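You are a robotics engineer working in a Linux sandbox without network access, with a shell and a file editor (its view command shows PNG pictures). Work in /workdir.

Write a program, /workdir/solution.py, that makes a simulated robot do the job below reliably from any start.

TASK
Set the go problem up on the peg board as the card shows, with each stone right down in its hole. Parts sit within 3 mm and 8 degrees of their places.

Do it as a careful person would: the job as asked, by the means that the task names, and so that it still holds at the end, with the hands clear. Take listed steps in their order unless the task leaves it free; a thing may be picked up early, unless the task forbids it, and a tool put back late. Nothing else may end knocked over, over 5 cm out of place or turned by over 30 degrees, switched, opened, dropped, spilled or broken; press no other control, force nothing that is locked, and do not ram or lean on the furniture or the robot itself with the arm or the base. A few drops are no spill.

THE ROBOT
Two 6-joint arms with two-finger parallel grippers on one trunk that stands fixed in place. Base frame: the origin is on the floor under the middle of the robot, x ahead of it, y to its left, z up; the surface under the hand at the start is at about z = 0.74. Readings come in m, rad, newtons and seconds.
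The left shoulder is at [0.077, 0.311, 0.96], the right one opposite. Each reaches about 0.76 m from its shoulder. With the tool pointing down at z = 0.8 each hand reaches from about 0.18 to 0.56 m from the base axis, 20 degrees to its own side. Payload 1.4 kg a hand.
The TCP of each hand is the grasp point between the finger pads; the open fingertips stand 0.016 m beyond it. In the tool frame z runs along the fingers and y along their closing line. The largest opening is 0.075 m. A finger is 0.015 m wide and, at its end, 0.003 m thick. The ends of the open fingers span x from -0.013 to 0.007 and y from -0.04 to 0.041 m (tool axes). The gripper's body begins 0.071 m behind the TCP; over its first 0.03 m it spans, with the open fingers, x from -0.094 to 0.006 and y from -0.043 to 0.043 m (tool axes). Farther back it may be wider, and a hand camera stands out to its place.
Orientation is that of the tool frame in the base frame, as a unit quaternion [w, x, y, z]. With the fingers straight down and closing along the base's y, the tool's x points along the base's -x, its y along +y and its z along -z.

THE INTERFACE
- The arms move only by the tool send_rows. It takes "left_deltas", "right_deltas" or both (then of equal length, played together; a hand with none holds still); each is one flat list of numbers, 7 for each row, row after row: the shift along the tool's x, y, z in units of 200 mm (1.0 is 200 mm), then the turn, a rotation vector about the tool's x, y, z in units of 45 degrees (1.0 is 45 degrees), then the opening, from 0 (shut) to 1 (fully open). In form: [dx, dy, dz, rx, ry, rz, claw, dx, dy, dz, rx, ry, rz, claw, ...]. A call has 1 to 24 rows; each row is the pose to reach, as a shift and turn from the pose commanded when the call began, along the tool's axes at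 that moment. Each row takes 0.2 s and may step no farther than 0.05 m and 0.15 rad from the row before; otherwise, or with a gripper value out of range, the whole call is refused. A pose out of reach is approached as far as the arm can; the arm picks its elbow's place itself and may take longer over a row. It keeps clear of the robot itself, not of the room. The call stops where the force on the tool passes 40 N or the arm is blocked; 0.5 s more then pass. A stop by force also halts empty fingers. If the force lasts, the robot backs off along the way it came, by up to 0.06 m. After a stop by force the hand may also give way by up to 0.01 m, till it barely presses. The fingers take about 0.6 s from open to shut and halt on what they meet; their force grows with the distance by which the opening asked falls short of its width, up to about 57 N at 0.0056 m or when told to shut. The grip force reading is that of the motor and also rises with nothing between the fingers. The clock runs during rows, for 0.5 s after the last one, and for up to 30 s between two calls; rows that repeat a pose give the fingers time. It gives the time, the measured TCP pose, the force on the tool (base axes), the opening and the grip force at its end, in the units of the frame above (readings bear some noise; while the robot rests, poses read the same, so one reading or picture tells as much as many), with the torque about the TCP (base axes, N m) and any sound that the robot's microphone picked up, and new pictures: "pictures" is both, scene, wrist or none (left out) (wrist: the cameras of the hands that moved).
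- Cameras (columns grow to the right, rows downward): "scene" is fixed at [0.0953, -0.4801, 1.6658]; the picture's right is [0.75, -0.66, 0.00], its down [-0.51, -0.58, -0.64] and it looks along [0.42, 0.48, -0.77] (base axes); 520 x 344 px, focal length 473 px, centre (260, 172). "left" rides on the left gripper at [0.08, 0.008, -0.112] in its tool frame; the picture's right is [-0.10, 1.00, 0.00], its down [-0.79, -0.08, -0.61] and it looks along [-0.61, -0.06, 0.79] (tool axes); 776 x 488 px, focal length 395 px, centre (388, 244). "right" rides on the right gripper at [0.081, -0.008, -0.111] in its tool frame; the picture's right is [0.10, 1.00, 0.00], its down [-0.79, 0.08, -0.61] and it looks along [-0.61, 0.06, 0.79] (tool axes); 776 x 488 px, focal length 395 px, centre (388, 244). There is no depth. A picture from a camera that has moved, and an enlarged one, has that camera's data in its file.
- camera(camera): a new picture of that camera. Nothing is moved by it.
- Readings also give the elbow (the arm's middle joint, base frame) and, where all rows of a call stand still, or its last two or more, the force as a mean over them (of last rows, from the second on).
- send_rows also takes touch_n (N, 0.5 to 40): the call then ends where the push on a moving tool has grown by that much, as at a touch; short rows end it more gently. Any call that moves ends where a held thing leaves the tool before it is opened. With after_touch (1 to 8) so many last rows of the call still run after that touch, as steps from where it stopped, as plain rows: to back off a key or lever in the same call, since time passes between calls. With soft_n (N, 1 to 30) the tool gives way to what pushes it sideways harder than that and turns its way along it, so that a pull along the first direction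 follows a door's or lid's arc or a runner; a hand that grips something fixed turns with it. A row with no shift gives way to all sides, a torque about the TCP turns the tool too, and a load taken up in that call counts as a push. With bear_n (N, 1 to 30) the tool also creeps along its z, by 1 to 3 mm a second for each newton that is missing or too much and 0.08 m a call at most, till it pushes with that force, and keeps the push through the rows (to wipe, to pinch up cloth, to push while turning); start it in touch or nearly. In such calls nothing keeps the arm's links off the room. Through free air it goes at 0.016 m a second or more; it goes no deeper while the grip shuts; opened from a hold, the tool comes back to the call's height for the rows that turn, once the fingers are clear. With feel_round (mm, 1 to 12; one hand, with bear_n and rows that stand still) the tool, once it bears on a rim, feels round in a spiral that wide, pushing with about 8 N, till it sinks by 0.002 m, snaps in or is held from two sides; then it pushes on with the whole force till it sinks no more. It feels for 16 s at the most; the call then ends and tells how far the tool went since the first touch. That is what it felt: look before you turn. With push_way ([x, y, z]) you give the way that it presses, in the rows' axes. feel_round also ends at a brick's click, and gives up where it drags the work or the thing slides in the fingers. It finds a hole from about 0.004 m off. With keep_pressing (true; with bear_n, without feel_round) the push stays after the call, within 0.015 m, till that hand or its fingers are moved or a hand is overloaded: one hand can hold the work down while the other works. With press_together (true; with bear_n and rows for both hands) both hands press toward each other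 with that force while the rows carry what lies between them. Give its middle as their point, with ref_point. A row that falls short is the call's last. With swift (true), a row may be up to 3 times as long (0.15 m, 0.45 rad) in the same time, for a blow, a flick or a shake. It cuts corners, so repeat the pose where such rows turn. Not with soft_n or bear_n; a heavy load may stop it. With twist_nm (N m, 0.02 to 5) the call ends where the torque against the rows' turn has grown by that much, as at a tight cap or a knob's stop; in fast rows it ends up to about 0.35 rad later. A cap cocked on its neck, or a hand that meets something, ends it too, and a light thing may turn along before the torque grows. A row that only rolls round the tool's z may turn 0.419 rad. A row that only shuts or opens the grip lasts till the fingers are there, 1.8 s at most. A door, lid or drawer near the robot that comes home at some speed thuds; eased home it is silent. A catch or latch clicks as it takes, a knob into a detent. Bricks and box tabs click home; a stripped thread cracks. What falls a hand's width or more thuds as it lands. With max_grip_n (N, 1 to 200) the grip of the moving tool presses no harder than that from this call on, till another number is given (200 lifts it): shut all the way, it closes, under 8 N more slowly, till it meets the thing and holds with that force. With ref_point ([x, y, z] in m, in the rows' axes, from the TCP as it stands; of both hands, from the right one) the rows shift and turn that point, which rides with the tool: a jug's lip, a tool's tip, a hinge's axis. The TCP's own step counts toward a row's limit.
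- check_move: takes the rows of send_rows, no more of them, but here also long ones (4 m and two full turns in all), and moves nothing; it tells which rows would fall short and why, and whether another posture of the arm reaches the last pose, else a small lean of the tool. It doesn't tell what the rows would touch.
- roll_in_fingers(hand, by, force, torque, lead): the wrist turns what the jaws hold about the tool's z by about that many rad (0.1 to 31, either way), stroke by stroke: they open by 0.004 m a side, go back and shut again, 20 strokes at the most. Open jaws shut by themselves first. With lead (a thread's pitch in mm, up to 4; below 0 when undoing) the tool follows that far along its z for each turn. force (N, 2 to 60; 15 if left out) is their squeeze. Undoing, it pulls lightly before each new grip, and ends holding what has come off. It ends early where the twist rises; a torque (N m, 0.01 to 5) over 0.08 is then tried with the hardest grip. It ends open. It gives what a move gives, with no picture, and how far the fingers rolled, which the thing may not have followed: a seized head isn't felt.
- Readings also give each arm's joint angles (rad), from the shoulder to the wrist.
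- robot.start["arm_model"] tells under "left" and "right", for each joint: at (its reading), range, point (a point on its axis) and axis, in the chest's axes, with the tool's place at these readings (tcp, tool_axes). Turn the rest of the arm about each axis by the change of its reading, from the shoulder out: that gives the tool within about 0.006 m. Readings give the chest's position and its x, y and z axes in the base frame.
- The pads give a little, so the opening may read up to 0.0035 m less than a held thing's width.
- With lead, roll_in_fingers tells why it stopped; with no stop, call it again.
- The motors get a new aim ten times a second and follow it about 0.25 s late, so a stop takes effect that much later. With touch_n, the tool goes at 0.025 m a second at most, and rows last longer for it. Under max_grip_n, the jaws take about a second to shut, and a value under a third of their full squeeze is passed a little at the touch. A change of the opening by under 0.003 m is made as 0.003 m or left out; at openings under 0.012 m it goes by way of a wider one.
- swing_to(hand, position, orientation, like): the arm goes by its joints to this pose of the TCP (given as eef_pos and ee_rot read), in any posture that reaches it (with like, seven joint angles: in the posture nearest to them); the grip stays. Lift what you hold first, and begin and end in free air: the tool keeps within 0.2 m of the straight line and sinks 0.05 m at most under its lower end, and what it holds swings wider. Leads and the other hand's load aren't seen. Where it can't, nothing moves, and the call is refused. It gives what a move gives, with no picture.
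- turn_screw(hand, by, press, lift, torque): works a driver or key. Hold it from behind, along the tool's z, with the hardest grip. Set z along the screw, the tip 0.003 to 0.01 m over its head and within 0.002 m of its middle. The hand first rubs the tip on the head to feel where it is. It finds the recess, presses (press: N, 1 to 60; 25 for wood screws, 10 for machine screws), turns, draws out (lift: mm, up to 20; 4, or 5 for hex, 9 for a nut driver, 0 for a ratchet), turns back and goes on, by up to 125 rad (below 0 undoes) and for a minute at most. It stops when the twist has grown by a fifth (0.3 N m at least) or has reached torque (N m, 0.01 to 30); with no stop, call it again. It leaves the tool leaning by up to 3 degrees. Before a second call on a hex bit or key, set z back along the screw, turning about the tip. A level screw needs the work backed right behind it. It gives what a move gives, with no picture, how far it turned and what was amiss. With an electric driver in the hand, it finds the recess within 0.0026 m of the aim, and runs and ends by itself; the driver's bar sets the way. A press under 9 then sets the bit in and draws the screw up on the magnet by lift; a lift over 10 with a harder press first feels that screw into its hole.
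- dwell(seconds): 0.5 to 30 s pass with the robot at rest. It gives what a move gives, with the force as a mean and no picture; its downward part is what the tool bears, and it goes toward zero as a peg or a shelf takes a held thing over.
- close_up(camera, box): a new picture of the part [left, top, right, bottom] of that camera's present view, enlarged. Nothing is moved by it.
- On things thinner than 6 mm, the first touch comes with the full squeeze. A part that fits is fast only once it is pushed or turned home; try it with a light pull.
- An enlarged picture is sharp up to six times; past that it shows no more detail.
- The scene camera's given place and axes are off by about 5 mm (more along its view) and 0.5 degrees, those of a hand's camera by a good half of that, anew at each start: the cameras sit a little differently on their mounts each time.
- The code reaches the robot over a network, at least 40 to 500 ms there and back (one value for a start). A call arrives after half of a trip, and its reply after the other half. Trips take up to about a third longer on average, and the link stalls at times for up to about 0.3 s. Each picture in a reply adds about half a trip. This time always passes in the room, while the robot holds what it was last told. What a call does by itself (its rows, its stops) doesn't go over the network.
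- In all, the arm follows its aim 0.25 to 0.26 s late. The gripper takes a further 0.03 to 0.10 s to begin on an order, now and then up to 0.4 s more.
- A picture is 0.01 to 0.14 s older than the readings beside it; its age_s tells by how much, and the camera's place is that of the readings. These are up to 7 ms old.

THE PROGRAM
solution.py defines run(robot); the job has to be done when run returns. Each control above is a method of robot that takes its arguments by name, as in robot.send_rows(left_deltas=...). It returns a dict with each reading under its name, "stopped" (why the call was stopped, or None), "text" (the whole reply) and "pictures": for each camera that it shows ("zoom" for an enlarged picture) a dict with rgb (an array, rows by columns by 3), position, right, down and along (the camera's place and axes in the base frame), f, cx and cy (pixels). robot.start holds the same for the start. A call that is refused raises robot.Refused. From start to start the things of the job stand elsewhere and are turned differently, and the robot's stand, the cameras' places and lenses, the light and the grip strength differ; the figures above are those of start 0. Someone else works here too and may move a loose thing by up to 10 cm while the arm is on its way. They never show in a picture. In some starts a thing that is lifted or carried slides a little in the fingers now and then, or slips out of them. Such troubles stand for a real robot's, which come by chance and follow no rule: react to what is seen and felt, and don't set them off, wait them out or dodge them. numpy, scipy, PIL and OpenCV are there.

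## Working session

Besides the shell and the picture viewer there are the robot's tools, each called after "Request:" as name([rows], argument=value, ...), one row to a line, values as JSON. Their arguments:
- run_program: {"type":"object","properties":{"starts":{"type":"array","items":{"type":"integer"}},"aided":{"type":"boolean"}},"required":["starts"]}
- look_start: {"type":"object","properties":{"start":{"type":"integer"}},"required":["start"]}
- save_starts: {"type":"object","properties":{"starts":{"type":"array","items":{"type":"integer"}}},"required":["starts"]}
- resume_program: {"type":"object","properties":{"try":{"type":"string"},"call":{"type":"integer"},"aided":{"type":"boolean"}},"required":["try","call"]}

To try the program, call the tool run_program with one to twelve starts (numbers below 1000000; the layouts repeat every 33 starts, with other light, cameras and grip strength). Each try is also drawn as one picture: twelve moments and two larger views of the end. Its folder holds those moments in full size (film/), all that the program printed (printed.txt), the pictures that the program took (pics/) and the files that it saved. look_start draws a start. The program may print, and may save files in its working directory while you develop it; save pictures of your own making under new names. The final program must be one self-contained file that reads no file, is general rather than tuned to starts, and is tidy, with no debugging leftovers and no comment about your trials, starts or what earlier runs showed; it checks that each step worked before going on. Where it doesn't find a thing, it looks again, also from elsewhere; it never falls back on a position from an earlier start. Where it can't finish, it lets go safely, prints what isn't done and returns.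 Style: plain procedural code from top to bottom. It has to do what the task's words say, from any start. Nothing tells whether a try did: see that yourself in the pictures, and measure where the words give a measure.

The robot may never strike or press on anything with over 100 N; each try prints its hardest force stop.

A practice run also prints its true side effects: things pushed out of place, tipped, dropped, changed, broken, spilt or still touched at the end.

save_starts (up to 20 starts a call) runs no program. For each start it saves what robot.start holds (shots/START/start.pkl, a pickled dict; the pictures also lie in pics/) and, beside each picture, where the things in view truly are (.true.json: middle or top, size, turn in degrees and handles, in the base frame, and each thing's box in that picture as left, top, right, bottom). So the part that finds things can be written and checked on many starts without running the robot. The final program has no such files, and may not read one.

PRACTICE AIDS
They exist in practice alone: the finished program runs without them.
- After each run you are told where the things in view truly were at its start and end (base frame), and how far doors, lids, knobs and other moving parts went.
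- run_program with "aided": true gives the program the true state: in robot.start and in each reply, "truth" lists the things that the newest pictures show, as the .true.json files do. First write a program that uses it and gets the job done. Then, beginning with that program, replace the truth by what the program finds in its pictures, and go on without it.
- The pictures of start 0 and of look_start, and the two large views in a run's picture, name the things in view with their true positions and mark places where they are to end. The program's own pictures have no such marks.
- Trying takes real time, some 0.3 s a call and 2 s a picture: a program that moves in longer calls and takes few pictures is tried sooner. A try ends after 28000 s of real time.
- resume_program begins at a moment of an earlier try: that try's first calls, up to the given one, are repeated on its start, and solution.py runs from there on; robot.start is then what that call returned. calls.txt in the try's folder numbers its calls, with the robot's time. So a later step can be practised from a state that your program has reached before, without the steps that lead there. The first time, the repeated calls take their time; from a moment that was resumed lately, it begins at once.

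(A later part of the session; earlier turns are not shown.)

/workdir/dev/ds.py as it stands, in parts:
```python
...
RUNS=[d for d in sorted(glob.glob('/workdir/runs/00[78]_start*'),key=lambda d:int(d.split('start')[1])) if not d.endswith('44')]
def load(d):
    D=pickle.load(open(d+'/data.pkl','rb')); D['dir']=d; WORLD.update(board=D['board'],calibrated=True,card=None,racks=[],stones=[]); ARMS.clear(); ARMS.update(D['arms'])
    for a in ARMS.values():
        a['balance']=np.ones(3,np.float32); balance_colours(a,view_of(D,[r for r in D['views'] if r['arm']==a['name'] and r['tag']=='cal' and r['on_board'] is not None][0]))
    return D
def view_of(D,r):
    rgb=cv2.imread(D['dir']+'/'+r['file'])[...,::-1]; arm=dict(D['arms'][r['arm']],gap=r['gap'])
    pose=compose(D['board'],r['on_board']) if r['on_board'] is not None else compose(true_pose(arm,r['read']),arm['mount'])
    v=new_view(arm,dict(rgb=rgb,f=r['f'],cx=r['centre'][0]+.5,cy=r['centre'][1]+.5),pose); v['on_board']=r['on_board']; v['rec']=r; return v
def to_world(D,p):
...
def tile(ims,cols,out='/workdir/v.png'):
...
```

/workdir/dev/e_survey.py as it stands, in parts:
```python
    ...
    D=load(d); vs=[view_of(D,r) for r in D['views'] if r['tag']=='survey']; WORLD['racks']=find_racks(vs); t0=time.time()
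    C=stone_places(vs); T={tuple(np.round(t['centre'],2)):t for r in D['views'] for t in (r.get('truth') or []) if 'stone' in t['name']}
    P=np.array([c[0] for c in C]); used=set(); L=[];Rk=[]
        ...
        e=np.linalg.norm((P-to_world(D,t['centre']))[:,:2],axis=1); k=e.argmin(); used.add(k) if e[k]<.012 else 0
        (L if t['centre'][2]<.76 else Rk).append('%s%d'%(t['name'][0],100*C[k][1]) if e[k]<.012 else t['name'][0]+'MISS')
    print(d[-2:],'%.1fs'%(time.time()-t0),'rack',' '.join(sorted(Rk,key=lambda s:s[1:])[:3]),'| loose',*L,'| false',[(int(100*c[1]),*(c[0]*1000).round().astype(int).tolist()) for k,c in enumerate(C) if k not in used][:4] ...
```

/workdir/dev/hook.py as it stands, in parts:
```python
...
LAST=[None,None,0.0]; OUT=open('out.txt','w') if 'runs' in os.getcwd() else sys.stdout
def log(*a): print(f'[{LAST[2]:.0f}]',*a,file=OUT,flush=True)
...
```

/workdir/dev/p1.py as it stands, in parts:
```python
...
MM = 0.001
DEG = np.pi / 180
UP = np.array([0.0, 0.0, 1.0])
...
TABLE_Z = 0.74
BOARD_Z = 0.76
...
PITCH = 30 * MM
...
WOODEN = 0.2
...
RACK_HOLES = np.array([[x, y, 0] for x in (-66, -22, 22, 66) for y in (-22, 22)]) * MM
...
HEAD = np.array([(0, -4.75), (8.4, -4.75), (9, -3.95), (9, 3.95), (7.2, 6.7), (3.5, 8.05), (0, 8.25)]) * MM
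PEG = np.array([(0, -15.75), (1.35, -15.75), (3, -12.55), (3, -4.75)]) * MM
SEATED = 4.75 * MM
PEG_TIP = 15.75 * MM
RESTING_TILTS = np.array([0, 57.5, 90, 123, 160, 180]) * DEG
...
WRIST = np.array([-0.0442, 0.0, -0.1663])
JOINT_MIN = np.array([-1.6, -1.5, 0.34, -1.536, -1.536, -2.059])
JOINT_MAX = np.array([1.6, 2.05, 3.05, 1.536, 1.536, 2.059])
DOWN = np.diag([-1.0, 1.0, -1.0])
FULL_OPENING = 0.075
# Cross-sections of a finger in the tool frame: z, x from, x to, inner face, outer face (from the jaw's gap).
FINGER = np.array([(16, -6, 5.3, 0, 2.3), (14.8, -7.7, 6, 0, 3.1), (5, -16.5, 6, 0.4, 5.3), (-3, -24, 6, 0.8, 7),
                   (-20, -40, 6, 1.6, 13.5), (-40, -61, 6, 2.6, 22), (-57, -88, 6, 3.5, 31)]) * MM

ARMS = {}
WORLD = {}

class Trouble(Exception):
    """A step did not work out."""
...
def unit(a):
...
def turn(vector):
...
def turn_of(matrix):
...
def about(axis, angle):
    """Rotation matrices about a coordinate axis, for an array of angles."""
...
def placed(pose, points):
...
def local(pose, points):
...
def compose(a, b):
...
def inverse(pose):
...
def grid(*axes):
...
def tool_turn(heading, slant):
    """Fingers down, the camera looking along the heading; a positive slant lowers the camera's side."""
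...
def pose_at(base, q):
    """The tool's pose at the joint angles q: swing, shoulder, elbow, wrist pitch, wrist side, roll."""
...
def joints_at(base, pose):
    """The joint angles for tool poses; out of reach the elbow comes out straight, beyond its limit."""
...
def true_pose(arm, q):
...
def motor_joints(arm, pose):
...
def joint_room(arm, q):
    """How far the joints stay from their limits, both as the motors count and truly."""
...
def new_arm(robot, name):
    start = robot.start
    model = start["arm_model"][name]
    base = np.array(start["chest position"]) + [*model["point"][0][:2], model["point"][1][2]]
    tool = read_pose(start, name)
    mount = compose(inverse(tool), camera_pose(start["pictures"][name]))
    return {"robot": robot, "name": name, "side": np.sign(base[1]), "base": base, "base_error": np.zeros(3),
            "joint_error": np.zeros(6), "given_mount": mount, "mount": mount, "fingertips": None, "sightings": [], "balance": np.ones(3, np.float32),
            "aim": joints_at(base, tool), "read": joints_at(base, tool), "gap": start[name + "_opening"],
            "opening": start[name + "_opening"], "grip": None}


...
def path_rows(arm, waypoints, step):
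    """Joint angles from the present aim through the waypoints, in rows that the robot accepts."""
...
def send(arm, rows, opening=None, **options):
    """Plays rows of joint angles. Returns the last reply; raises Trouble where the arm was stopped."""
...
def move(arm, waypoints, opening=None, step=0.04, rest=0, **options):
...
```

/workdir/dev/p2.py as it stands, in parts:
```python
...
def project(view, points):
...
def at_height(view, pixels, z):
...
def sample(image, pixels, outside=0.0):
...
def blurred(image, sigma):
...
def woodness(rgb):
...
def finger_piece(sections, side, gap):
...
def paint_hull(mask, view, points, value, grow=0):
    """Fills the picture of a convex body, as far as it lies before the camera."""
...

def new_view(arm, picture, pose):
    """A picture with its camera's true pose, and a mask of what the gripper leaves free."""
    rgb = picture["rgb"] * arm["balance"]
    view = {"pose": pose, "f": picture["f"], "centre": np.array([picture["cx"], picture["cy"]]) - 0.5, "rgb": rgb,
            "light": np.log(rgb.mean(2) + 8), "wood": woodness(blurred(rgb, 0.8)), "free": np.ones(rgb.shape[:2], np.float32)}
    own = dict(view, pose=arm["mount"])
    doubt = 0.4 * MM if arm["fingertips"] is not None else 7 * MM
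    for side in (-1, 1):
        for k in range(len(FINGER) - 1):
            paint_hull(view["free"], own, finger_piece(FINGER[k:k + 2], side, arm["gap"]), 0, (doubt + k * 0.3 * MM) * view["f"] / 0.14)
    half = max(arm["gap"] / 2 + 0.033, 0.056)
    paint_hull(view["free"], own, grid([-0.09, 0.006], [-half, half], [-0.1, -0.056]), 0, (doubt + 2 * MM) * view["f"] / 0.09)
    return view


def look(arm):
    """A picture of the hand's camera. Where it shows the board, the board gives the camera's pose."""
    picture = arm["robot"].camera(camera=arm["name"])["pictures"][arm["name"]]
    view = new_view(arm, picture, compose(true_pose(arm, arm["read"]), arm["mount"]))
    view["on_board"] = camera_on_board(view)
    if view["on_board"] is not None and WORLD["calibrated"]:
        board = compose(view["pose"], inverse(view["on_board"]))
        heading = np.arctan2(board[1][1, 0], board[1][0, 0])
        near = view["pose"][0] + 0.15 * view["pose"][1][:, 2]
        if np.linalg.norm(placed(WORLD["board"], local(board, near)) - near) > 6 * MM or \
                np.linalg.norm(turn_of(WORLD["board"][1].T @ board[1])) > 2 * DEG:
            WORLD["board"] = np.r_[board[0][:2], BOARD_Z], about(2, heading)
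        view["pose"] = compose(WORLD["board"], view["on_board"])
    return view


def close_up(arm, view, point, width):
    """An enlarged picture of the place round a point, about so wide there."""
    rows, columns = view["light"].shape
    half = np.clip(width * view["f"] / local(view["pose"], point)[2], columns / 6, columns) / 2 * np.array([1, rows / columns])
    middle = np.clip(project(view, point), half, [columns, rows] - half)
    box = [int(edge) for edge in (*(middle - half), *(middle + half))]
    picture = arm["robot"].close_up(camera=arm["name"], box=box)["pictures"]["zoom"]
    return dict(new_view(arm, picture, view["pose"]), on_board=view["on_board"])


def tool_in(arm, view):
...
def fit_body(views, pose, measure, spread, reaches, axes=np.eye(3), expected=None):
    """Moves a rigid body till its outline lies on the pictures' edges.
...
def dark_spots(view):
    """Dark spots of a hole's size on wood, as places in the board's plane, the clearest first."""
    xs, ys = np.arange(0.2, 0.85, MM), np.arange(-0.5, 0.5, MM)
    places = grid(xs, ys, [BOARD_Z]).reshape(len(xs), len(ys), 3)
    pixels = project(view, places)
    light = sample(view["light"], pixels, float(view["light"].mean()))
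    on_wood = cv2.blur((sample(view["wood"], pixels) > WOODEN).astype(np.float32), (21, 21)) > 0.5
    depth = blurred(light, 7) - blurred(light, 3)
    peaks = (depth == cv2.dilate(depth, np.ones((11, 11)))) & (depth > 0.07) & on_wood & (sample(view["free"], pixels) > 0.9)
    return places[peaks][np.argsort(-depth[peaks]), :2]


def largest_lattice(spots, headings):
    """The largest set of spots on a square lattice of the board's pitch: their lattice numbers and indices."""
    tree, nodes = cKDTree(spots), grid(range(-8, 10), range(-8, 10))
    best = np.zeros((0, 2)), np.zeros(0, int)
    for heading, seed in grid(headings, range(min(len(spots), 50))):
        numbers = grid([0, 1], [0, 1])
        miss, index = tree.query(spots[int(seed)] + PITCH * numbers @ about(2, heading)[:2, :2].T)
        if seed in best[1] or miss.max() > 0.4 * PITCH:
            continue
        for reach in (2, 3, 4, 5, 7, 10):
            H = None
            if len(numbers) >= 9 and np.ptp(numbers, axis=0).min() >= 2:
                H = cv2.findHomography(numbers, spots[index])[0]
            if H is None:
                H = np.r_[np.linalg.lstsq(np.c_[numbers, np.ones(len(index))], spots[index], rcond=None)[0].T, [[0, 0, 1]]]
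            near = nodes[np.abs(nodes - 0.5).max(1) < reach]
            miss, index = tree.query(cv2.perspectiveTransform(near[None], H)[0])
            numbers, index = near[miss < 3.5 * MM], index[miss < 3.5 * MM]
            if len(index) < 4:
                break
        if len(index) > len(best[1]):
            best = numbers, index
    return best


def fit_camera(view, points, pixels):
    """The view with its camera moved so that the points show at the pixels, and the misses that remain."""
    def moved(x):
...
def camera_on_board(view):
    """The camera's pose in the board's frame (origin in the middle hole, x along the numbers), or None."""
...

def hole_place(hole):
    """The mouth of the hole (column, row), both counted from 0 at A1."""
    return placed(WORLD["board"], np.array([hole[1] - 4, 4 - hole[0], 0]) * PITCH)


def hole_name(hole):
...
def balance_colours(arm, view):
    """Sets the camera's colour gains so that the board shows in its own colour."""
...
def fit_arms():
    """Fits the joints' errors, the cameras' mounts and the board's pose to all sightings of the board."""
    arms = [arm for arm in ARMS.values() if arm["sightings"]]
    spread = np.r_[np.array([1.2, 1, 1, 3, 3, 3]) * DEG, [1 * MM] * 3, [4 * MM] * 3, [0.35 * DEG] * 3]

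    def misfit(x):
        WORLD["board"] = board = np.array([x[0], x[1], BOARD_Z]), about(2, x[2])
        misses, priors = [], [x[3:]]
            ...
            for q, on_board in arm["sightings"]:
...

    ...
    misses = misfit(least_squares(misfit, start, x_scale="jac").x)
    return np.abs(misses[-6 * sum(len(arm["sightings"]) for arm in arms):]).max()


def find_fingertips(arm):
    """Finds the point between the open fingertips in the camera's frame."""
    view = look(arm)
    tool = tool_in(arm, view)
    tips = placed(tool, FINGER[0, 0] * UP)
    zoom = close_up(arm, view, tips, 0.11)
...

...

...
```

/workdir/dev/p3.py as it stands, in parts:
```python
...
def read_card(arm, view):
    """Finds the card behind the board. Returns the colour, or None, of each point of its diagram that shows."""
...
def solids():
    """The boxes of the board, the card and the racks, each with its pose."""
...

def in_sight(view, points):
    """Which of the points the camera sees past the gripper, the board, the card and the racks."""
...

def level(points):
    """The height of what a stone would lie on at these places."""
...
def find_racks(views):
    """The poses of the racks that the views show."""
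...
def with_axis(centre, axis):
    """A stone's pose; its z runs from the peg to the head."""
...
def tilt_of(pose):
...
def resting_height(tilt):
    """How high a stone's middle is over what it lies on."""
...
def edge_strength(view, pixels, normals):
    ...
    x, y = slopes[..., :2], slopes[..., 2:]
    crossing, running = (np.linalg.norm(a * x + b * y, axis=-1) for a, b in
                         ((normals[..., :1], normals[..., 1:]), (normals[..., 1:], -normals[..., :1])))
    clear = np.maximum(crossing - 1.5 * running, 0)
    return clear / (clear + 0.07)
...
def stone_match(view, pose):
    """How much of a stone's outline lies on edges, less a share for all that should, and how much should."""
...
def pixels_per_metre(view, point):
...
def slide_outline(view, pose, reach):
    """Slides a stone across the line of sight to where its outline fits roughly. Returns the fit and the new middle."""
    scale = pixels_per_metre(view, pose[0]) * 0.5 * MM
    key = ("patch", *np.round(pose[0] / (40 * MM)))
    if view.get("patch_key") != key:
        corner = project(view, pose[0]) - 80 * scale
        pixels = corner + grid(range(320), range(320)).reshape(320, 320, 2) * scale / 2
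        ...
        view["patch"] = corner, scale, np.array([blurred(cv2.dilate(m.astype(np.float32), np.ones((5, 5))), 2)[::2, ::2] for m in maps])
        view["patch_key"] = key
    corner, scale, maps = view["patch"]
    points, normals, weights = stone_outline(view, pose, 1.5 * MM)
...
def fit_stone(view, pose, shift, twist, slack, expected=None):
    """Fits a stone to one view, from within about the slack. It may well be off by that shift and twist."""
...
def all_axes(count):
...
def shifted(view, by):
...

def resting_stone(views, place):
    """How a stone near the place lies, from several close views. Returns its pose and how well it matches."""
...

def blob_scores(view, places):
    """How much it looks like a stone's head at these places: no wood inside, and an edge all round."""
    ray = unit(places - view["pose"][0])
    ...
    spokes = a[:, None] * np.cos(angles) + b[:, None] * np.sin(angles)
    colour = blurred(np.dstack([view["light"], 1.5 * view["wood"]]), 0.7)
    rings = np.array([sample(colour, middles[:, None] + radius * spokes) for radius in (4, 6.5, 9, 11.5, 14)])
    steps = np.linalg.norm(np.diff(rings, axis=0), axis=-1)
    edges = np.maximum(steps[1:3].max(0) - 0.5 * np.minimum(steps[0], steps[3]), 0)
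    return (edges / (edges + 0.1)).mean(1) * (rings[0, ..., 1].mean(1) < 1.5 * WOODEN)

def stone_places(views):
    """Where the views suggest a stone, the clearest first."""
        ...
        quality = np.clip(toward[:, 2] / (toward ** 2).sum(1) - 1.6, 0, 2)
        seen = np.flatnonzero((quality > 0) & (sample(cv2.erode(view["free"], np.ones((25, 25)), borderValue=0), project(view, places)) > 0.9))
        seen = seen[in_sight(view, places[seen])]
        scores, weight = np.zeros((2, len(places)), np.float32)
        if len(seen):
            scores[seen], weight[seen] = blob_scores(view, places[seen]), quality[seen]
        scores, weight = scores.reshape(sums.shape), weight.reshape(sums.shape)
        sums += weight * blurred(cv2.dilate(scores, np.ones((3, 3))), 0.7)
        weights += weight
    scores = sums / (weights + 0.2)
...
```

```bash
cd /workdir; python3 - <<'E'
s=open('dev/p3.py').read()
s=s.replace('''    """How much it looks like a stone's head at these places: no wood inside, and an edge all round."""''','''    """How much it looks like a stone's head at these places (no wood inside, an edge all round), and which show whole."""''')
s=s.replace('''np.dstack([view["light"], 1.5 * view["wood"]]), 0.7)''','''np.dstack([view["light"], 1.5 * view["wood"], view["free"]]), 0.7)''')
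s=s.replace('''    steps = np.linalg.norm(np.diff(rings, axis=0), axis=-1)''','''    steps = np.linalg.norm(np.diff(rings[..., :2], axis=0), axis=-1)''')
s=s.replace('''    return (edges / (edges + 0.1)).mean(1) * (rings[0, ..., 1].mean(1) < 1.5 * WOODEN)''','''    edges = np.sort(edges / (edges + 0.1), axis=1)[:, :10].mean(1)
    return edges * (rings[0, ..., 1].mean(1) < 1.5 * WOODEN), rings[:4, ..., 2].min(axis=(0, 2)) > 0.9''')
s=s.replace('''        seen = np.flatnonzero((quality > 0) & (sample(cv2.erode(view["free"], np.ones((25, 25)), borderValue=0), project(view, places)) > 0.9))
''','''        seen = np.flatnonzero(quality)
''')
s=s.replace('''        if len(seen):
            scores[seen], weight[seen] = blob_scores(view, places[seen]), quality[seen]
        scores, weight = scores.reshape(sums.shape), weight.reshape(sums.shape)
        sums += weight * blurred(cv2.dilate(scores, np.ones((3, 3))), 0.7)
''','''        scores[seen], weight[seen] = blob_scores(view, places[seen])
        scores, weight = (scores * weight).reshape(sums.shape), (weight * quality).reshape(sums.shape)
        sums += weight * blurred(cv2.dilate(scores, np.ones((3, 3))), 0.7)
''')
open('dev/p3.py','w').write(s)
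s=open('dev/e_survey.py').read()
s=s.replace("t['name'][0]+'MISS')","t['name'][0]+'MISS'+str(t))")
open('dev/e_survey.py','w').write(s)
E
python3 dev/e_survey.py | cut -c1-420 | head -2; sed -i "s/+str(t))/)/; s/if 'stone' in t\['name'\]/if 'go stone' in t['name']/" dev/e_survey.py; python3 dev/e_survey.py
```

```text
t7 1.0s rack w68 w69 w70 | loose b77 w68 w67 wMISS{'name': 'white stone rack', 'centre': [0.505, -0.311, 0.75], 'size': [0.1, 0.19, 0.021], 'yaw': -82.0, 'tilt': 0, 'foot_top_z': [0.74, 0.761]} bMISS{'name': 'black stone rack', 'centre': [0.492, 0.166, 0.75], 'size': [0.1, 0.19, 0.021], 'yaw': -89.0, 'tilt': 0, 'foot_top_z': [0.74, 0.761]} | false [(45, 338, -216, 753), (44, 346, 96, 753), (37, 484, -362, 753), (36, 
18 0.9s rack w69 w70 w71 | loose b81 b75 w78 wMISS{'name': 'white stone rack', 'centre': [0.505, -0.311, 0.75], 'size': [0.1, 0.19, 0.021], 'yaw': -82.0, 'tilt': 0, 'foot_top_z': [0.74, 0.761]} bMISS{'name': 'black stone rack', 'centre': [0.534, 0.186, 0.75], 'size': [0.1, 0.19, 0.021], 'yaw': -79.0, 'tilt': 0, 'foot_top_z': [0.74, 0.761]} | false [(37, 580, -244, 753), (35, 430, 212, 753), (34, 412, -360, 753), (33,
t7 1.0s rack w68 w69 w70 | loose b77 w68 w67 | false [(45, 338, -216, 753), (44, 346, 96, 753), (37, 484, -362, 753), (36, 408, 94, 753)] 25
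18 1.0s rack w69 w70 w71 | loose b81 b75 w78 | false [(37, 580, -244, 753), (35, 430, 212, 753), (34, 412, -360, 753), (33, 402, -282, 753)] 6
35 0.9s rack w65 w65 w72 | loose w65 | false [(41, 476, 126, 753), (34, 584, 122, 753), (32, 416, 104, 753), (32, 488, -392, 753)] 9
38 1.0s rack w67 w72 w72 | loose b81 w72 | false [(40, 414, 198, 753), (39, 386, -192, 753), (37, 474, -312, 753), (37, 460, -200, 753)] 14
41 0.9s rack w67 w69 w71 | loose b80 w73 w66 | false [(40, 466, -184, 753), (36, 408, -184, 753), (35, 480, -314, 753), (33, 426, -224, 753)] 14
43 0.9s rack w70 w71 w73 | loose b78 b80 b80 b78 w73 w67 | false [(45, 378, -184, 753), (44, 428, -312, 753), (37, 400, -182, 753), (35, 500, -314, 753)] 11
45 0.9s rack w68 w70 w72 | loose b78 b78 w75 | false [(42, 470, 164, 753), (34, 390, -162, 753), (33, 428, 162, 753), (33, 446, 164, 753)] 9
48 0.9s rack w63 w65 w66 | loose b75 b78 w69 w74 w59 | false [(36, 418, 166, 753), (34, 484, 306, 753), (34, 512, 178, 753), (33, 470, 174, 753)] 12
52 0.9s rack w69 w71 w71 | loose w64 w70 | false [(39, 374, -174, 753), (37, 406, -260, 753), (35, 426, -336, 753), (34, 584, -194, 753)] 17
57 0.8s rack w70 w71 w73 | loose b75 | false [(42, 336, -268, 753), (34, 400, -416, 753), (32, 478, -414, 753), (32, 564, -410, 753)] 9
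60 0.8s rack w57 w68 w68 | loose b76 b75 w72 | false [(38, 488, 204, 753), (37, 436, 198, 753), (35, 410, 196, 753), (35, 518, 206, 753)] 17
64 0.8s rack w40 w67 w68 | loose b78 w64 | false [(40, 436, -150, 753), (38, 484, -280, 753), (38, 476, -154, 753), (38, 482, 310, 753)] 24
65 0.9s rack w69 w70 w73 | loose b73 w71 w80 w78 | false [(41, 478, -158, 753), (34, 586, -160, 753), (32, 418, -192, 753), (31, 438, 246, 753)] 7
```

```bash
cd /workdir; python3 - <<'E'
exec(open('/workdir/dev/ds.py').read())
D=load('runs/008_start45'); r=[r for r in D['views'] if '055' in r['file']][0]; v=view_of(D,r); v['pose']=r['pose']
for hd in (0,np.arctan2(D['board'][1][1,0],D['board'][1][0,0])):
    spots=dark_spots(v); n,i=largest_lattice(spots,hd+np.array([0,25,-25])*DEG)
    print(hd,len(spots),len(i),np.linalg.lstsq(np.c_[n,np.ones(len(i))],spots[i],rcond=None)[0][:2].ravel()*1e3)
    nodes,sp=np.c_[n*PITCH,np.zeros(len(i))],np.c_[spots[i],np.full(len(i),BOARD_Z)]
    seen,m=fit_camera(dict(v,pose=(v['pose'][0]-(sp-nodes).mean(0),v['pose'][1])),nodes,project(v,sp)); print(np.median(m),seen['pose'][0])
E
```

```text
0 65 28 [30.076  0.629 -0.569 30.24 ]
0.6692230211379526 [-0.051  0.011  0.187]
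0.013993948864714683 65 35 [15.252  0.241 -0.424 30.331]
15.09752900564431 [-0.124 -0.02   0.154]
```

```bash
cd /workdir; python3 - <<'E'
s=open('dev/p2.py').read()
s=s.replace('''        if len(index) > len(best[1]):
            best = numbers, index''','''        if len(index) > max(len(best[1]), 3):
            steps = np.linalg.lstsq(np.c_[numbers, np.ones(len(index))], spots[index], rcond=None)[0][:2]
            if np.abs(np.log(np.linalg.svd(steps)[1] / PITCH + 1e-9)).max() < 0.3:
                best = numbers, index''')
s=s.replace('''    return places[peaks][np.argsort(-depth[peaks]), :2]''','''    peaks &= depth > 0.3 * np.median(np.sort(np.r_[0, depth[peaks]])[-15:])
    return places[peaks][np.argsort(-depth[peaks]), :2]''')
a=s.index('def look(arm)'); b=s.index('def close_up')
s=s[:a]+'''def look(arm):
    """A picture of the hand's camera. Where it shows the board, the board gives the camera's pose."""
    picture = arm["robot"].camera(camera=arm["name"])["pictures"][arm["name"]]
    view = new_view(arm, picture, compose(true_pose(arm, arm["aim"]), arm["mount"]))
    view["on_board"] = camera_on_board(view)
    if view["on_board"] is not None and WORLD["calibrated"]:
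        board = compose(view["pose"], inverse(view["on_board"]))
        near = view["pose"][0] + 0.15 * view["pose"][1][:, 2]
        if np.linalg.norm(placed(WORLD["board"], local(board, near)) - near) > 9 * MM or \\
                np.linalg.norm(turn_of(WORLD["board"][1].T @ board[1])) > 2.5 * DEG:
            move_board(board)
        view["pose"] = compose(WORLD["board"], view["on_board"])
    return view


'''+s[b:]
s=s.replace('''def hole_place(hole):''','''def move_board(seen):
    """Takes the board to be where it was seen, with the stones in its holes."""
    WORLD["board"] = np.r_[seen[0][:2], BOARD_Z], about(2, np.arctan2(seen[1][1, 0], seen[1][0, 0]))
    for stone in WORLD["stones"]:
        if stone["hole"]:
            stone["pose"] = hole_place(stone["hole"]) + SEATED * UP, np.eye(3)


def hole_place(hole):''')
s=s.replace('''    return np.abs(misses[-6 * sum(len(arm["sightings"]) for arm in arms):]).max()''','''    return np.abs(misses).max()''')
s=s.replace('''    """Fits the joints' errors, the cameras' mounts and the board's pose to all sightings of the board."""''','''    """Fits the joints' errors, the cameras' mounts and the board's pose to all sightings. Returns the worst misfit."""''')
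s=s.replace('np.array([1.2, 1, 1, 3, 3, 3]) * DEG','np.array([1.5, 1, 1, 3, 3, 3]) * DEG')
open('dev/p2.py','w').write(s)

s=open('dev/p1.py').read()
s=s.replace('''FULL_OPENING =''','''# The joints stick, so every pose that matters is approached from this side, as in a descent.
RUN_UP = np.array([1, 1, 1, -2, 2, 2]) * DEG
CARRY_Z = 0.795
FULL_OPENING =''')
s=s.replace('''"fingertips": None, "sightings": [], "balance": np.ones(3, np.float32),
            "aim": joints_at(base, tool), "read": joints_at(base, tool), "gap": start[name + "_opening"],
            "opening": start[name + "_opening"], "grip": None}''','''"fingertips": None, "sightings": [],
            "balance": np.ones(3, np.float32), "aim": joints_at(base, tool), "read": joints_at(base, tool),
            "gap": start[name + "_opening"], "opening": start[name + "_opening"], "held": None}''')
open('dev/p1.py','w').write(s)
E
python3 - <<'E'
exec(open('/workdir/dev/ds.py').read())
D=load('runs/008_start45'); arm=ARMS['left']; arm['joint_error']*=0
for r in (.25,.35,.45,.55):
  for sl,hd in ((20,0),(35,0),(20,60),(-33,90),(0,0)):
    R=tool_turn(hd*DEG,sl*DEG); p=np.array([.06+r,.3,.775]); a,b=motor_joints(arm,(p+[0,0,.04],R)),motor_joints(arm,(p,R))
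    if joint_room(arm,a)>0: print(r,sl,hd,((b-a)/DEG)[1:4].round(1),end=' | ')
  print()
E
```

```text
0.25 20 0 [  8.9   3.6 -12.5] | 0.25 35 0 [ 13.6   3.7 -17.3] | 0.25 20 60 [  8.    3.5 -11.5] | 0.25 -33 90 [ 7.7  0.8 -8.5] | 0.25 0 0 [ 6.5  2.8 -9.3] | 
0.35 20 0 [ 6.1  2.8 -8.9] | 0.35 35 0 [  8.3   2.4 -10.8] | 0.35 20 60 [ 5.6  2.8 -8.4] | 0.35 -33 90 [ 5.8  0.8 -6.6] | 0.35 0 0 [ 4.6  2.6 -7.2] | 
0.45 20 0 [ 4.4  2.7 -7. ] | 0.45 35 0 [ 5.8  2.  -7.8] | 0.45 20 60 [ 4.   2.9 -6.9] | 0.45 -33 90 [ 4.5  1.  -5.5] | 0.45 0 0 [ 2.9  3.8 -6.7] | 
0.55 20 0 [ 2.2  4.9 -7.1] | 0.55 35 0 [ 4.2  2.2 -6.4] | 
```

```bash
cd /workdir; python3 - <<'E'
s=open('dev/p3.py').read()
a=s.index('def in_sight'); b=s.index('def level')
s=s[:a]+'''def unblocked(eyes, points):
    """Which lines of sight pass the board, the card and the racks."""
    clear = np.ones(len(points), bool)
    for pose, box in solids():
        t = (box[:, None] - local(pose, points)) / ((eyes - points) @ pose[1] + 1e-9)
        clear &= np.maximum(t.min(0).max(-1), 0.005) > np.minimum(t.max(0).min(-1), 1)
    return clear


def in_sight(view, points):
    return (sample(view["free"], project(view, points)) > 0.9) & unblocked(view["pose"][0], points)


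'''+s[b:]
a=s.index('def resting_stone'); b=s.index('def blob_scores')
s=s[:a]+'''def all_holes():
    """The mouths of the holes in the board and the racks, and for those of the board their column and row."""
    holes = [(column, row) for column in range(9) for row in range(9)]
    mouths = [hole_place(hole) for hole in holes] + [mouth for rack in WORLD["racks"] for mouth in placed(rack, RACK_HOLES)]
    return np.array(mouths), holes + [None] * (len(mouths) - len(holes))


def nearest_hole(place):
    mouths, holes = all_holes()
    k = np.linalg.norm((mouths - place)[:, :2], axis=1).argmin()
    return mouths[k], holes[k]


def colour_of(views, centre):
    """Black or white, by the head's brightness against its surroundings."""
    angles = np.arange(24) * np.pi / 12
    ratios = []
    for view in views:
        circle = np.c_[np.cos(angles), np.sin(angles), 0 * angles] @ view["pose"][1].T * MM
        inside, outside = (np.concatenate([centre + radius * circle for radius in radii]) for radii in ((2, 4, 6), (13, 17)))
        inside, outside = inside[in_sight(view, inside)], outside[sample(view["free"], project(view, outside)) > 0.9]
        if len(inside) > 30 and len(outside) > 8:
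            ratios.append(np.median(sample(view["light"], project(view, inside))) - np.median(sample(view["light"], project(view, outside))))
    return None if not ratios else "black" if np.median(ratios) < -0.35 else "white"


def resting_stone(views, place):
    """How a stone near the place lies, from several close views. Returns its pose and how well it matches."""
    floors = set(level(place + grid([-0.005, 0.005], [-0.005, 0.005], [0])))
    ways = [(axis, floor + resting_height(np.arccos(axis[2]))) for floor in floors for axis in all_axes(260)]
    if max(floors) > TABLE_Z:
        ways += [(axis, max(floors) + height * MM) for axis in all_axes(260)[:8] for height in (5, 9, 12)]
    guesses = []
    for axis, height in ways:
        fit, middle = slide_outline(views[0], with_axis(at_height(views[0], project(views[0], place), height), axis), 7 * MM)
        middle = at_height(views[0], project(views[0], middle), height)
        others = [slide_outline(view, with_axis(middle, axis), 3 * MM) for view in views[1:]]
        guesses.append((fit + sum(other[0] for other in others), axis, [middle] + [other[1] for other in others]))
    results = []
    for _ in range(5):
        _, axis, middles = max(guesses, key=lambda guess: guess[0])
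        guesses = [guess for guess in guesses if guess[1] @ axis < np.cos(22 * DEG) or abs(guess[2][0][2] - middles[0][2]) > 13 * MM]
        pose = with_axis(middles[0], axis)
        for slack in (1.5 * MM, 0.8 * MM):
            middles = [fit_stone(view, (middle, pose[1]), 1.5 * MM, 3 * DEG, slack)[0] for view, middle in zip(views, middles)]
            together = [shifted(view, pose[0] - middle) for view, middle in zip(views, middles)]
            reach = slack * pixels_per_metre(views[0], pose[0])
            pose = fit_body(together, pose, stone_edges, [0.1 * MM] * 3 + [10 * DEG] * 3, reach * np.array([1, 0.7, 0.5]))
        fit, size = np.sum([stone_match(view, pose) for view in together], axis=0)
        rests = np.abs(RESTING_TILTS - tilt_of(pose)).min() < 6 * DEG
        results.append((fit + 4 * rests, fit / max(size, 60), with_axis(crossing(views, middles), pose[1][:, 2])))
    _, match, pose = max(results, key=lambda result: result[0])
    return pose, match


def crossing(views, points):
    """The place that best fits points which each view knows well across its line of sight and less well along it."""
    ways = [unit(point - view["pose"][0]) for view, point in zip(views, points)]
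    trust = [np.eye(3) - 0.8 * np.outer(way, way) for way in ways]
    return np.linalg.solve(sum(trust), sum(A @ point for A, point in zip(trust, points)))


'''+s[b:]
s=s.replace('crossing, running = (np','normal, running = (np').replace('np.maximum(crossing - 1.5 * running','np.maximum(normal - 1.5 * running')
s=s.replace('''    key = ("patch", *np.round(pose[0] / (40 * MM)))
    if view.get("patch_key") != key:
        corner = project(view, pose[0]) - 80 * scale''','''    if "patch" not in view or np.abs((project(view, pose[0]) - view["patch"][0]) / scale - 80).max() > 30:
        corner = project(view, pose[0]) - 80 * scale''').replace('''        view["patch_key"] = key
''','')
open('dev/p3.py','w').write(s)
s=open('dev/p2.py').read()
a=s.index('def new_view'); b=s.index('def look(arm)')
s=s[:a]+'''def free_mask(arm, lens, shape, gap):
    """Which pixels of the hand's camera the gripper leaves free."""
    own, free = dict(lens, pose=arm["mount"]), np.ones(shape, np.float32)
    doubt = 0.4 * MM if arm["fingertips"] is not None else 7 * MM
    for side in (-1, 1):
        for k in range(len(FINGER) - 1):
            paint_hull(free, own, finger_piece(FINGER[k:k + 2], side, gap), 0, (doubt + k * 0.3 * MM) * own["f"] / 0.14)
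    half = max(gap / 2 + 0.033, 0.056)
    paint_hull(free, own, grid([-0.09, 0.006], [-half, half], [-0.1, -0.056]), 0, (doubt + 2 * MM) * own["f"] / 0.09)
    return free


def lens_of(picture):
    return {"f": picture["f"], "centre": np.array([picture["cx"], picture["cy"]]) - 0.5}


def new_view(arm, picture, pose):
    """A picture with its camera's true pose."""
    rgb = picture["rgb"] * arm["balance"]
    return dict(lens_of(picture), pose=pose, rgb=rgb, light=np.log(rgb.mean(2) + 8), wood=woodness(blurred(rgb, 0.8)),
                free=free_mask(arm, lens_of(picture), rgb.shape[:2], arm["gap"]))


'''+s[b:]
open('dev/p2.py','w').write(s)
E
cat > dev/p4.py <<'E'


# ----------------------------------------------------------------------------------------- keeping clear

def gripper_points():
    """Points on the shut gripper's surface in the tool frame, and which way each moves as it opens."""
    points = []
    for z in np.r_[16, 14.8, np.arange(12, -9, -3), np.arange(-12, -58, -7.5)] * MM:
        back, front, inner, outer = (np.interp(-z, -FINGER[:, 0], FINGER[:, k]) for k in range(1, 5))
        points.append(grid(np.linspace(back, front, 6), [-outer, -inner - 1e-6, inner + 1e-6, outer], [z]))
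    fingers = np.concatenate(points)
    rest = np.r_[grid(np.linspace(-94, 6, 7), np.linspace(-56, 56, 7), [-57, -100]) * MM,
                 [0.085, 0, -0.12] + 0.03 * all_axes(30), WRIST + 0.05 * all_axes(20)]
    return np.r_[fingers, rest], np.r_[np.sign(fingers) * [0, 0.5, 0], 0 * rest]


def clearances(poses, gaps, but=None):
    """For tool poses, how far the gripper stays from the table, from each box and from each stone."""
    shut, opens = gripper_points()
    points = poses[0][:, None] + (shut + np.reshape(gaps, (-1, 1, 1)) * opens) @ poses[1].transpose(0, 2, 1)
    distances = [points[..., 2] - TABLE_Z]
    for pose, box in solids():
        beyond = np.abs(local(pose, points) - box.mean(0)) - np.ptp(box, axis=0) / 2
        distances.append(np.linalg.norm(np.maximum(beyond, 0), axis=-1) + np.minimum(beyond.max(-1), 0))
    for stone in WORLD["stones"]:
        if stone is not but and np.linalg.norm(poses[0] - stone["pose"][0], axis=1).min() < 0.17:
            for along, radius in [(0, 9.8)] if stone["seated"] else [(0, 9.8), (-9, 3.5), (-13.5, 3.2)]:
                off = points - placed(stone["pose"], along * MM * UP)
                distances.append(np.sqrt(off[..., 0] ** 2 + off[..., 1] ** 2 + np.maximum(off[..., 2], 0) ** 2) - radius * MM)
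    doubt = 0.04 * np.maximum(np.linalg.norm(shut - FINGER[0, 0] * UP, axis=1) - 0.015, 0)
    return np.array([(distance - doubt).min(1) for distance in distances])


def reach_costs(arm, poses):
    """What it costs the arm to take up tool poses and to rise from them; infinite out of its reach."""
    above = poses[0] + np.maximum(CARRY_Z + 0.03 - poses[0][:, 2:], 0) * UP, poses[1]
    room = np.minimum(joint_room(arm, motor_joints(arm, poses)), joint_room(arm, motor_joints(arm, above)))
    return np.where(room > 0.06, 3 * np.maximum(0.4 - room, 0) ** 2, np.inf)


def best_pose(arm, poses, costs, gaps, but=None):
    """The least cost among the tool poses that the arm reaches and that keep clear, and that pose's number."""
    costs, gaps = costs + reach_costs(arm, poses), np.broadcast_to(gaps, len(poses[0]))
    order, best = np.argsort(costs), (np.inf, None)
    for first in range(0, len(order), 40):
        part = order[first:first + 40]
        part = part[costs[part] < best[0] - 0.03]
        if not len(part):
            break
        room = clearances((poses[0][part], poses[1][part]), gaps[part], but)
        total = costs[part] + np.where(room.min(0) > 0, (np.maximum(1 - room / (4 * MM), 0) ** 3).sum(0), np.inf)
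        if total.min() < best[0]:
            best = total.min(), part[total.argmin()]
    return best


def height_over_things(arm, q):
    """How far the lowest point of the gripper, or of the stone in it, is over the height for travelling."""
    points = gripper_points()[0]
    if arm["held"]:
        points = np.r_[points, placed(arm["held"]["pose"], np.r_[9.8 * MM * all_axes(20), [-PEG_TIP * UP]])]
    p, R = true_pose(arm, q)
    return (p[..., 2:] + R[..., 2, :] @ points.T).min(-1) - CARRY_Z


def straight(arm, q, shift):
    """Waypoints that shift the tool along a straight line."""
    p, R = true_pose(arm, q)
    parts = np.linspace(0, 1, int(np.linalg.norm(shift) / (8 * MM)) + 2)[1:, None]
    return list(np.clip(motor_joints(arm, (p + parts * shift, R)), JOINT_MIN, JOINT_MAX))


def rise(arm, q):
    return straight(arm, q, max(-height_over_things(arm, q), 0) * UP)


def travel(arm, goal, opening=None):
    """Goes up, over everything on the table and down to the joint angles, arriving from the usual side."""
    up, down = rise(arm, arm["aim"]), rise(arm, goal - RUN_UP)[::-1]
    for via in ([], [np.r_[(up[-1][0] + goal[0]) / 2, PARKED[1:]]]):
        corners = [up[-1], *via, down[0]]
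        path = np.concatenate([np.linspace(a, b, int(np.abs(b - a).max() / 0.1) + 2)[1:] for a, b in zip(corners, corners[1:])])
        for _ in range(3):
            reach = np.linalg.norm((true_pose(arm, path)[0] - arm["base"])[:, :2], axis=1)
            path[:, 1] -= np.maximum(-height_over_things(arm, path), 0) / reach
        if len(path) < 3 or clearances(true_pose(arm, path[:-1]), arm["opening"]).min() > 3 * MM:
            break
    if height_over_things(arm, arm["aim"]) < -2 * MM:
        move(arm, up, step=0.012)
    send(arm, path_rows(arm, path, 0.045) + path_rows(dict(arm, aim=path[-1]), down[1:] + [goal - RUN_UP] * 2 + [goal] * 2, 0.012), opening)


def settle(arm, goal, onward=(), **options):
    """Backs off a little and comes to nearby joint angles from the usual side."""
    move(arm, [goal - RUN_UP] * 2 + [goal, *onward], step=0.008, rest=1, **options)


def park(arm):
    if np.abs(arm["aim"] - PARKED * [arm["side"], 1, 1, 1, 1, 1]).max() > 0.01:
        travel(arm, PARKED * [arm["side"], 1, 1, 1, 1, 1])


def use(arm):
    """Gets the other arm out of this one's way."""
    for other in ARMS.values():
        if other is not arm:
            park(other)
    return arm


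# -------------------------------------------------------------------------------------------- viewpoints

def viewpoints(arm, point, distances):
    """Tool poses that show the point above the fingertips, and their lines of sight."""
    heading, slant, distance = grid(np.arange(0, 360, 15) * DEG, np.arange(-20, 46, 8) * DEG, distances).T
    R = tool_turn(heading, slant)
    sight = R @ arm["mount"][1] @ unit(np.array([0, -0.27, 1]))
    poses = point - distance[:, None] * sight - R @ arm["mount"][0], R
    high = height_over_things(arm, motor_joints(arm, poses)) > -8 * MM
    return (poses[0][high], R[high]), sight[high]


def view_of(arm, point, distances, costs):
    """Looks at the point from the reachable viewpoint of least costs(lines of sight). Returns None if there is none."""
    poses, sights = viewpoints(arm, point, distances)
    detour = 0.05 * np.abs(motor_joints(arm, poses) - arm["aim"]).max(1)
    k = best_pose(arm, poses, costs(sights) + detour, IDLE_OPENING)[1]
    if k is None:
        return None
    travel(use(arm), motor_joints(arm, (poses[0][k], poses[1][k])), IDLE_OPENING)
    return look(arm)


def nearer_arms(point):
    return sorted(ARMS.values(), key=lambda arm: np.linalg.norm(arm["base"] - point))


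def new_stone(colour, pose):
    """A stone at rest: down in a hole if it is seen there, else on what lies under it."""
    mouth, hole = nearest_hole(pose[0])
    if tilt_of(pose) < 8 * DEG and np.linalg.norm((pose[0] - mouth)[:2]) < 6 * MM and pose[0][2] < mouth[2] + SEATED + 3 * MM:
        return {"colour": colour, "pose": (mouth + SEATED * UP, np.eye(3)), "seated": True, "hole": hole}
    height = level(pose[0][None])[0] + resting_height(tilt_of(pose))
    if abs(pose[0][2] - height) < 5 * MM and (height < BOARD_Z or tilt_of(pose) > 30 * DEG):
        pose = np.r_[pose[0][:2], height], pose[1]
    return {"colour": colour, "pose": pose, "seated": False, "hole": None}


def inspect(place):
    """Looks closely at the place from three sides. Returns the stone that is there, or None."""
    arm, views = nearer_arms(place)[0], []
    around = place + 6 * MM * all_axes(12) * [1, 1, 0.5]

    def costs(sights):
        hidden = 1 - np.mean([unblocked(point - 0.2 * sights, np.tile(point, (len(sights), 1))) for point in around], axis=0)
        alike = [sights @ unit(place - view["pose"][0]) for view in views] or [-sights[:, 2]]
        return 3 * hidden + 2 * (np.max(alike, axis=0) if views else -alike[0]) + 4 * np.maximum(sights[:, 2] + 0.68, 0)

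    for _ in range(3):
        view = view_of(arm, place, [0.19, 0.22, 0.27], costs)
        if view is None:
            return None
        views.append(close_up(arm, view, place, 0.09))
    pose, match = resting_stone(views, place)
    colour = colour_of(views, pose[0])
    return new_stone(colour, pose) if match > 0.28 and colour else None


def seated_stone(views, place):
    """The stone that sits in the hole at this place, if the wide views show it clearly so; else None."""
    pose = nearest_hole(place)[0] + SEATED * UP, np.eye(3)
    if np.linalg.norm((pose[0] - place)[:2]) > 7 * MM:
        return None
    views = [view for view in views if in_sight(view, pose[0] + 10 * MM * all_axes(12) * [1, 1, 0.3]).all()]
    views = sorted(views, key=lambda view: np.linalg.norm(view["pose"][0] - pose[0]))[:3]
    matches = []
    for view in views:
        found = fit_stone(view, (slide_outline(view, pose, 3 * MM)[1], pose[1]), 0.3 * MM, 0.01 * DEG, MM)
        matches.append(np.divide(*stone_match(view, found)))
    colour = colour_of(views, pose[0])
    return new_stone(colour, pose) if colour and np.mean(matches) > 0.38 else None


def survey(widely):
    """Looks the table over and notes the racks and all stones afresh. Each degree of widely looks farther and anew."""
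    targets = WORLD["board"][0] + np.r_[grid([-0.09, 0.07], [-0.31, -0.18, -0.06, 0.06, 0.18, 0.31], [0])]
    if widely:
        targets = np.r_[targets, grid([0.27], np.arange(-0.45, 0.5, 0.15), [TABLE_Z]), grid([0.4, 0.55], [-0.5, 0.5], [TABLE_Z]),
                        grid([0.68], [-0.4, -0.2, 0.2, 0.4], [TABLE_Z])]
    lean = about(2, 2.4 * WORLD["surveys"]) @ [0.25 * (WORLD["surveys"] > 0), 0, -1]
    WORLD["surveys"] += 1
    board, views = WORLD["board"], []
    for target in sorted(targets, key=lambda point: (nearer_arms(point)[0]["side"], np.round(point[0], 1), point[1] * (-1) ** round(point[0] * 10))):
        views.append(view_of(nearer_arms(target)[0], target, [0.27, 0.3], lambda sights: -sights @ lean))
    if WORLD["board"] is not board:
        return survey(widely)
    views = [view for view in views if view]
    WORLD["racks"] = find_racks(views)
    places = [place for place, score in stone_places(views) if score > (0.47, 0.47, 0.41, 0.36)[min(widely, 3)]][:30]
    seated = [seated_stone(views, place) for place in places]
    WORLD["stones"] = [stone for stone in seated if stone]
    for place in sorted((place for place, stone in zip(places, seated) if not stone), key=lambda place: place[1]):
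        note(inspect(place))


def note(stone):
    """Adds a stone to the known ones, in the place of any that was thought to be there."""
    if stone:
        WORLD["stones"] = [known for known in WORLD["stones"] if np.linalg.norm(known["pose"][0] - stone["pose"][0]) > 11 * MM] + [stone]


# ---------------------------------------------------------------------------------------------- planning

def lean_in_hand(held):
    """The slant that the tool has when the stone in it is upright, and how askew the stone is between the fingers."""
    axis = held[1][:, 2]
    return np.arctan2(-axis[0], -axis[2]), abs(np.arcsin(axis[1]))


def hold_point(lean):
    """Where the stone's middle should be in the tool frame: deep enough, yet so that the fingertips clear the board."""
    x = 1.5 * MM * np.clip(lean / (20 * DEG), -1, 1)
    depth = (SEATED - 1.3 * MM - (5.6 * MM - np.abs(x)) * np.abs(np.sin(lean))) / np.maximum(np.cos(lean), 0.1)
    upright = np.abs(lean) < 43 * DEG
    return np.stack([x * upright, 0 * x, FINGER[0, 0] - np.where(upright, depth, 5 * MM)], -1)


def holding(stones, held):
    """The tool poses that put the held stone at these poses."""
    R = stones[1] @ held[1].T
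    return stones[0] - R @ held[0], R


def plan_setting(arm, held, hole, but=None):
    """The cost of setting a stone, held so, in the hole, and the stone's pose and the opening to let it go with."""
    spin, gaps = grid(np.arange(0, 360, 7.5) * DEG, [26 * MM, 22 * MM]).T
    stones = np.tile(hole_place(hole) + SEATED * UP, (len(spin), 1)), WORLD["board"][1] @ about(2, spin)
    p, R = holding(stones, held)
    mouths = all_holes()[0][:81]
    taken = [stone["pose"][0] for stone in WORLD["stones"] if stone is not but] + [stones[0][0]]
    mouths = mouths[cKDTree(taken).query(mouths)[0] > 15 * MM]
    seen = (mouths - (p + 15 * MM * UP + R @ arm["mount"][0])[:, None]) @ R @ arm["mount"][1]
    pixels = project(dict(arm["lens"], pose=(np.zeros(3), np.eye(3))), seen)
    rings = ((sample(arm["free"], pixels) > 0.9) & (np.linalg.norm(seen, axis=-1) < 0.26)).sum(1)
    costs = 0.1 * np.maximum(20 - rings, 0) + 0.15 * (gaps < 25 * MM) + 0.02 * RANDOM.random(len(spin))
    cost, k = best_pose(arm, (p, R), costs, gaps, but)
    return (cost, None, None) if k is None else (cost, (stones[0][k], stones[1][k]), gaps[k])


def spare_holes():
    """Free holes that the problem leaves empty, those first that both arms reach best."""
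    used = np.array([hole_place(hole) for hole in WORLD["wanted"]] + [stone["pose"][0] for stone in WORLD["stones"]])
    mouths, holes = all_holes()
    room = cKDTree(used).query(mouths[:81])[0]
    far = np.max([np.linalg.norm((mouths[:81] - arm["base"])[:, :2], axis=1) for arm in ARMS.values()], axis=0)
    return [holes[k] for k in np.argsort(far + 0.04 * (room < 35 * MM)) if room[k] > 27 * MM]


def plan_laying(arm, held):
    """A pose on free table for the held stone, as near upright as can be and handy for the next grip."""
    spots = grid(np.arange(0.27, 0.43, 0.035), arm["side"] * np.arange(-0.04, 0.3, 0.06), [TABLE_Z + 0.01])
    room = clearances((spots + 0.02 * UP, np.tile(DOWN, (len(spots), 1, 1))), 0.02)[1:].min(0)
    edge = np.min([(np.abs(local(pose, spots) - box.mean(0)) - np.ptp(box, axis=0) / 2).max(1) for pose, box in solids()], axis=0)
    spots = spots[(edge > 0.045) & (room > 0.02)]
    spot, azimuth, way, spin = grid(range(len(spots)), np.arange(0, 360, 15) * DEG, range(3), np.arange(0, 360, 10) * DEG).T
    tilts = RESTING_TILTS[1:4]
    R = about(2, azimuth) @ about(1, tilts[way.astype(int)]) @ about(2, spin)
    centres = np.c_[spots[spot.astype(int), :2], TABLE_Z + np.array([resting_height(tilt) for tilt in tilts])[way.astype(int)]]
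    p, tool = holding((centres, R), held)
    costs = np.array([0, 1, 1.2])[way.astype(int)] + 0.2 * (np.arccos(-tool[:, 2, 2]) / (35 * DEG)) ** 4 + 6 * tool[:, 2, 1] ** 2
    costs += reach_costs(arm, (centres, tool_turn(azimuth, -33 * DEG))) + 0.3 * np.linalg.norm(centres - [0.33, 0.1 * arm["side"], TABLE_Z], axis=1)
    for _ in range(12):
        k = best_pose(arm, (p, tool), np.where(costs < 3, costs, np.inf), 28 * MM)[1]
        if k is None:
            break
        again = centres[k][None] - FINGER[0, 0] * UP @ tool_turn(azimuth[k], -33 * DEG).T, tool_turn(azimuth[k:k + 1], -33 * DEG)
        if clearances(again, 28 * MM)[1:].min() > 8 * MM:
            return centres[k], R[k]
        costs[(spot == spot[k]) & (np.abs(azimuth - azimuth[k]) < 20 * DEG)] = np.inf
    raise Trouble("no free place to lay a stone down")


def plan_grip(arm, stone, hole):
    """The best grip on a stone that is bound for the hole: its cost, the tool's pose in the stone's frame, the opening."""
    pose = stone["pose"]
    leans = np.arange(-177.5, 180, 5) * DEG
    steps = np.select([np.abs(leans) < 93 * DEG, np.abs(leans) < 159 * DEG], [1.6, 2.6], 3.6) + 0.4 * (np.abs(leans) > 126 * DEG)
    if stone["seated"]:
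        steps[:] = np.inf
    for k in np.flatnonzero((leans > (0 if stone["seated"] else LEAST_LEAN)) & (leans < 43 * DEG)):
        held = inverse((-tool_turn(0, leans[k]) @ hold_point(leans[k]), tool_turn(0, leans[k])))
        onward = min(plan_setting(arm, held, hole, stone)[0], np.inf if stone["hole"] else 1.6)
        steps[k] = min(steps[k], onward + 0.25 * ((leans[k] - 22 * DEG) / (20 * DEG)) ** 2)
    # Square grips, across the head's straight side.
    spin, k, gaps, higher = grid(np.arange(0, 360, 10) * DEG, range(len(leans)), [26 * MM, 22 * MM], [0, 2 * MM]).T
    k = k.astype(int)
    R, holds = tool_turn(spin, leans[k]), hold_point(leans[k]) + higher[:, None] * UP
    costs = steps[k] + 0.3 * (gaps < 25 * MM) + np.where(holds[:, 2] > 14.9 * MM, np.inf, 0.3 * (higher > 0))
    # Rough grips from any side, only to move the stone to free table.
    if not stone["seated"]:
        heading, slant, margin, depth = grid(np.arange(0, 360, 10) * DEG, np.arange(-10, 41, 10) * DEG, [7 * MM, 3 * MM], [6 * MM, 3 * MM]).T
        rough = pose[1].T @ tool_turn(heading, slant)
        profile, along = np.r_[HEAD, PEG], rough[:, 2:, 1]
        left, right = ((profile[:, 0] * np.sqrt(1 - along ** 2) + side * profile[:, 1] * along).max(1) for side in (1, -1))
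        R, gaps = np.r_[R, rough], np.r_[gaps, left + right + margin]
        holds = np.r_[holds, np.c_[0 * depth, (right - left) / 2, FINGER[0, 0] - depth]]
        costs = np.r_[costs, 4.5 + 0.3 * (margin < 5 * MM) + 0.3 * (depth < 5 * MM)]
    offsets = -np.einsum("nij,nj->ni", R, holds)
    p, tool = placed(pose, offsets), pose[1] @ R
    slant = np.arccos(np.clip(-tool[:, 2, 2], -1, 1))
    costs += np.where((slant < 46 * DEG) & (np.abs(tool[:, 2, 1]) < 0.4), 0.15 * (slant / (35 * DEG)) ** 4 + 3 * tool[:, 2, 1] ** 2, np.inf)
    eyes = p + 0.04 * UP + tool @ arm["mount"][0]
    hidden = 1 - np.mean([unblocked(eyes, np.tile(point, (len(p), 1))) for point in pose[0] + all_axes(8) * [6 * MM, 6 * MM, 3 * MM]], axis=0)
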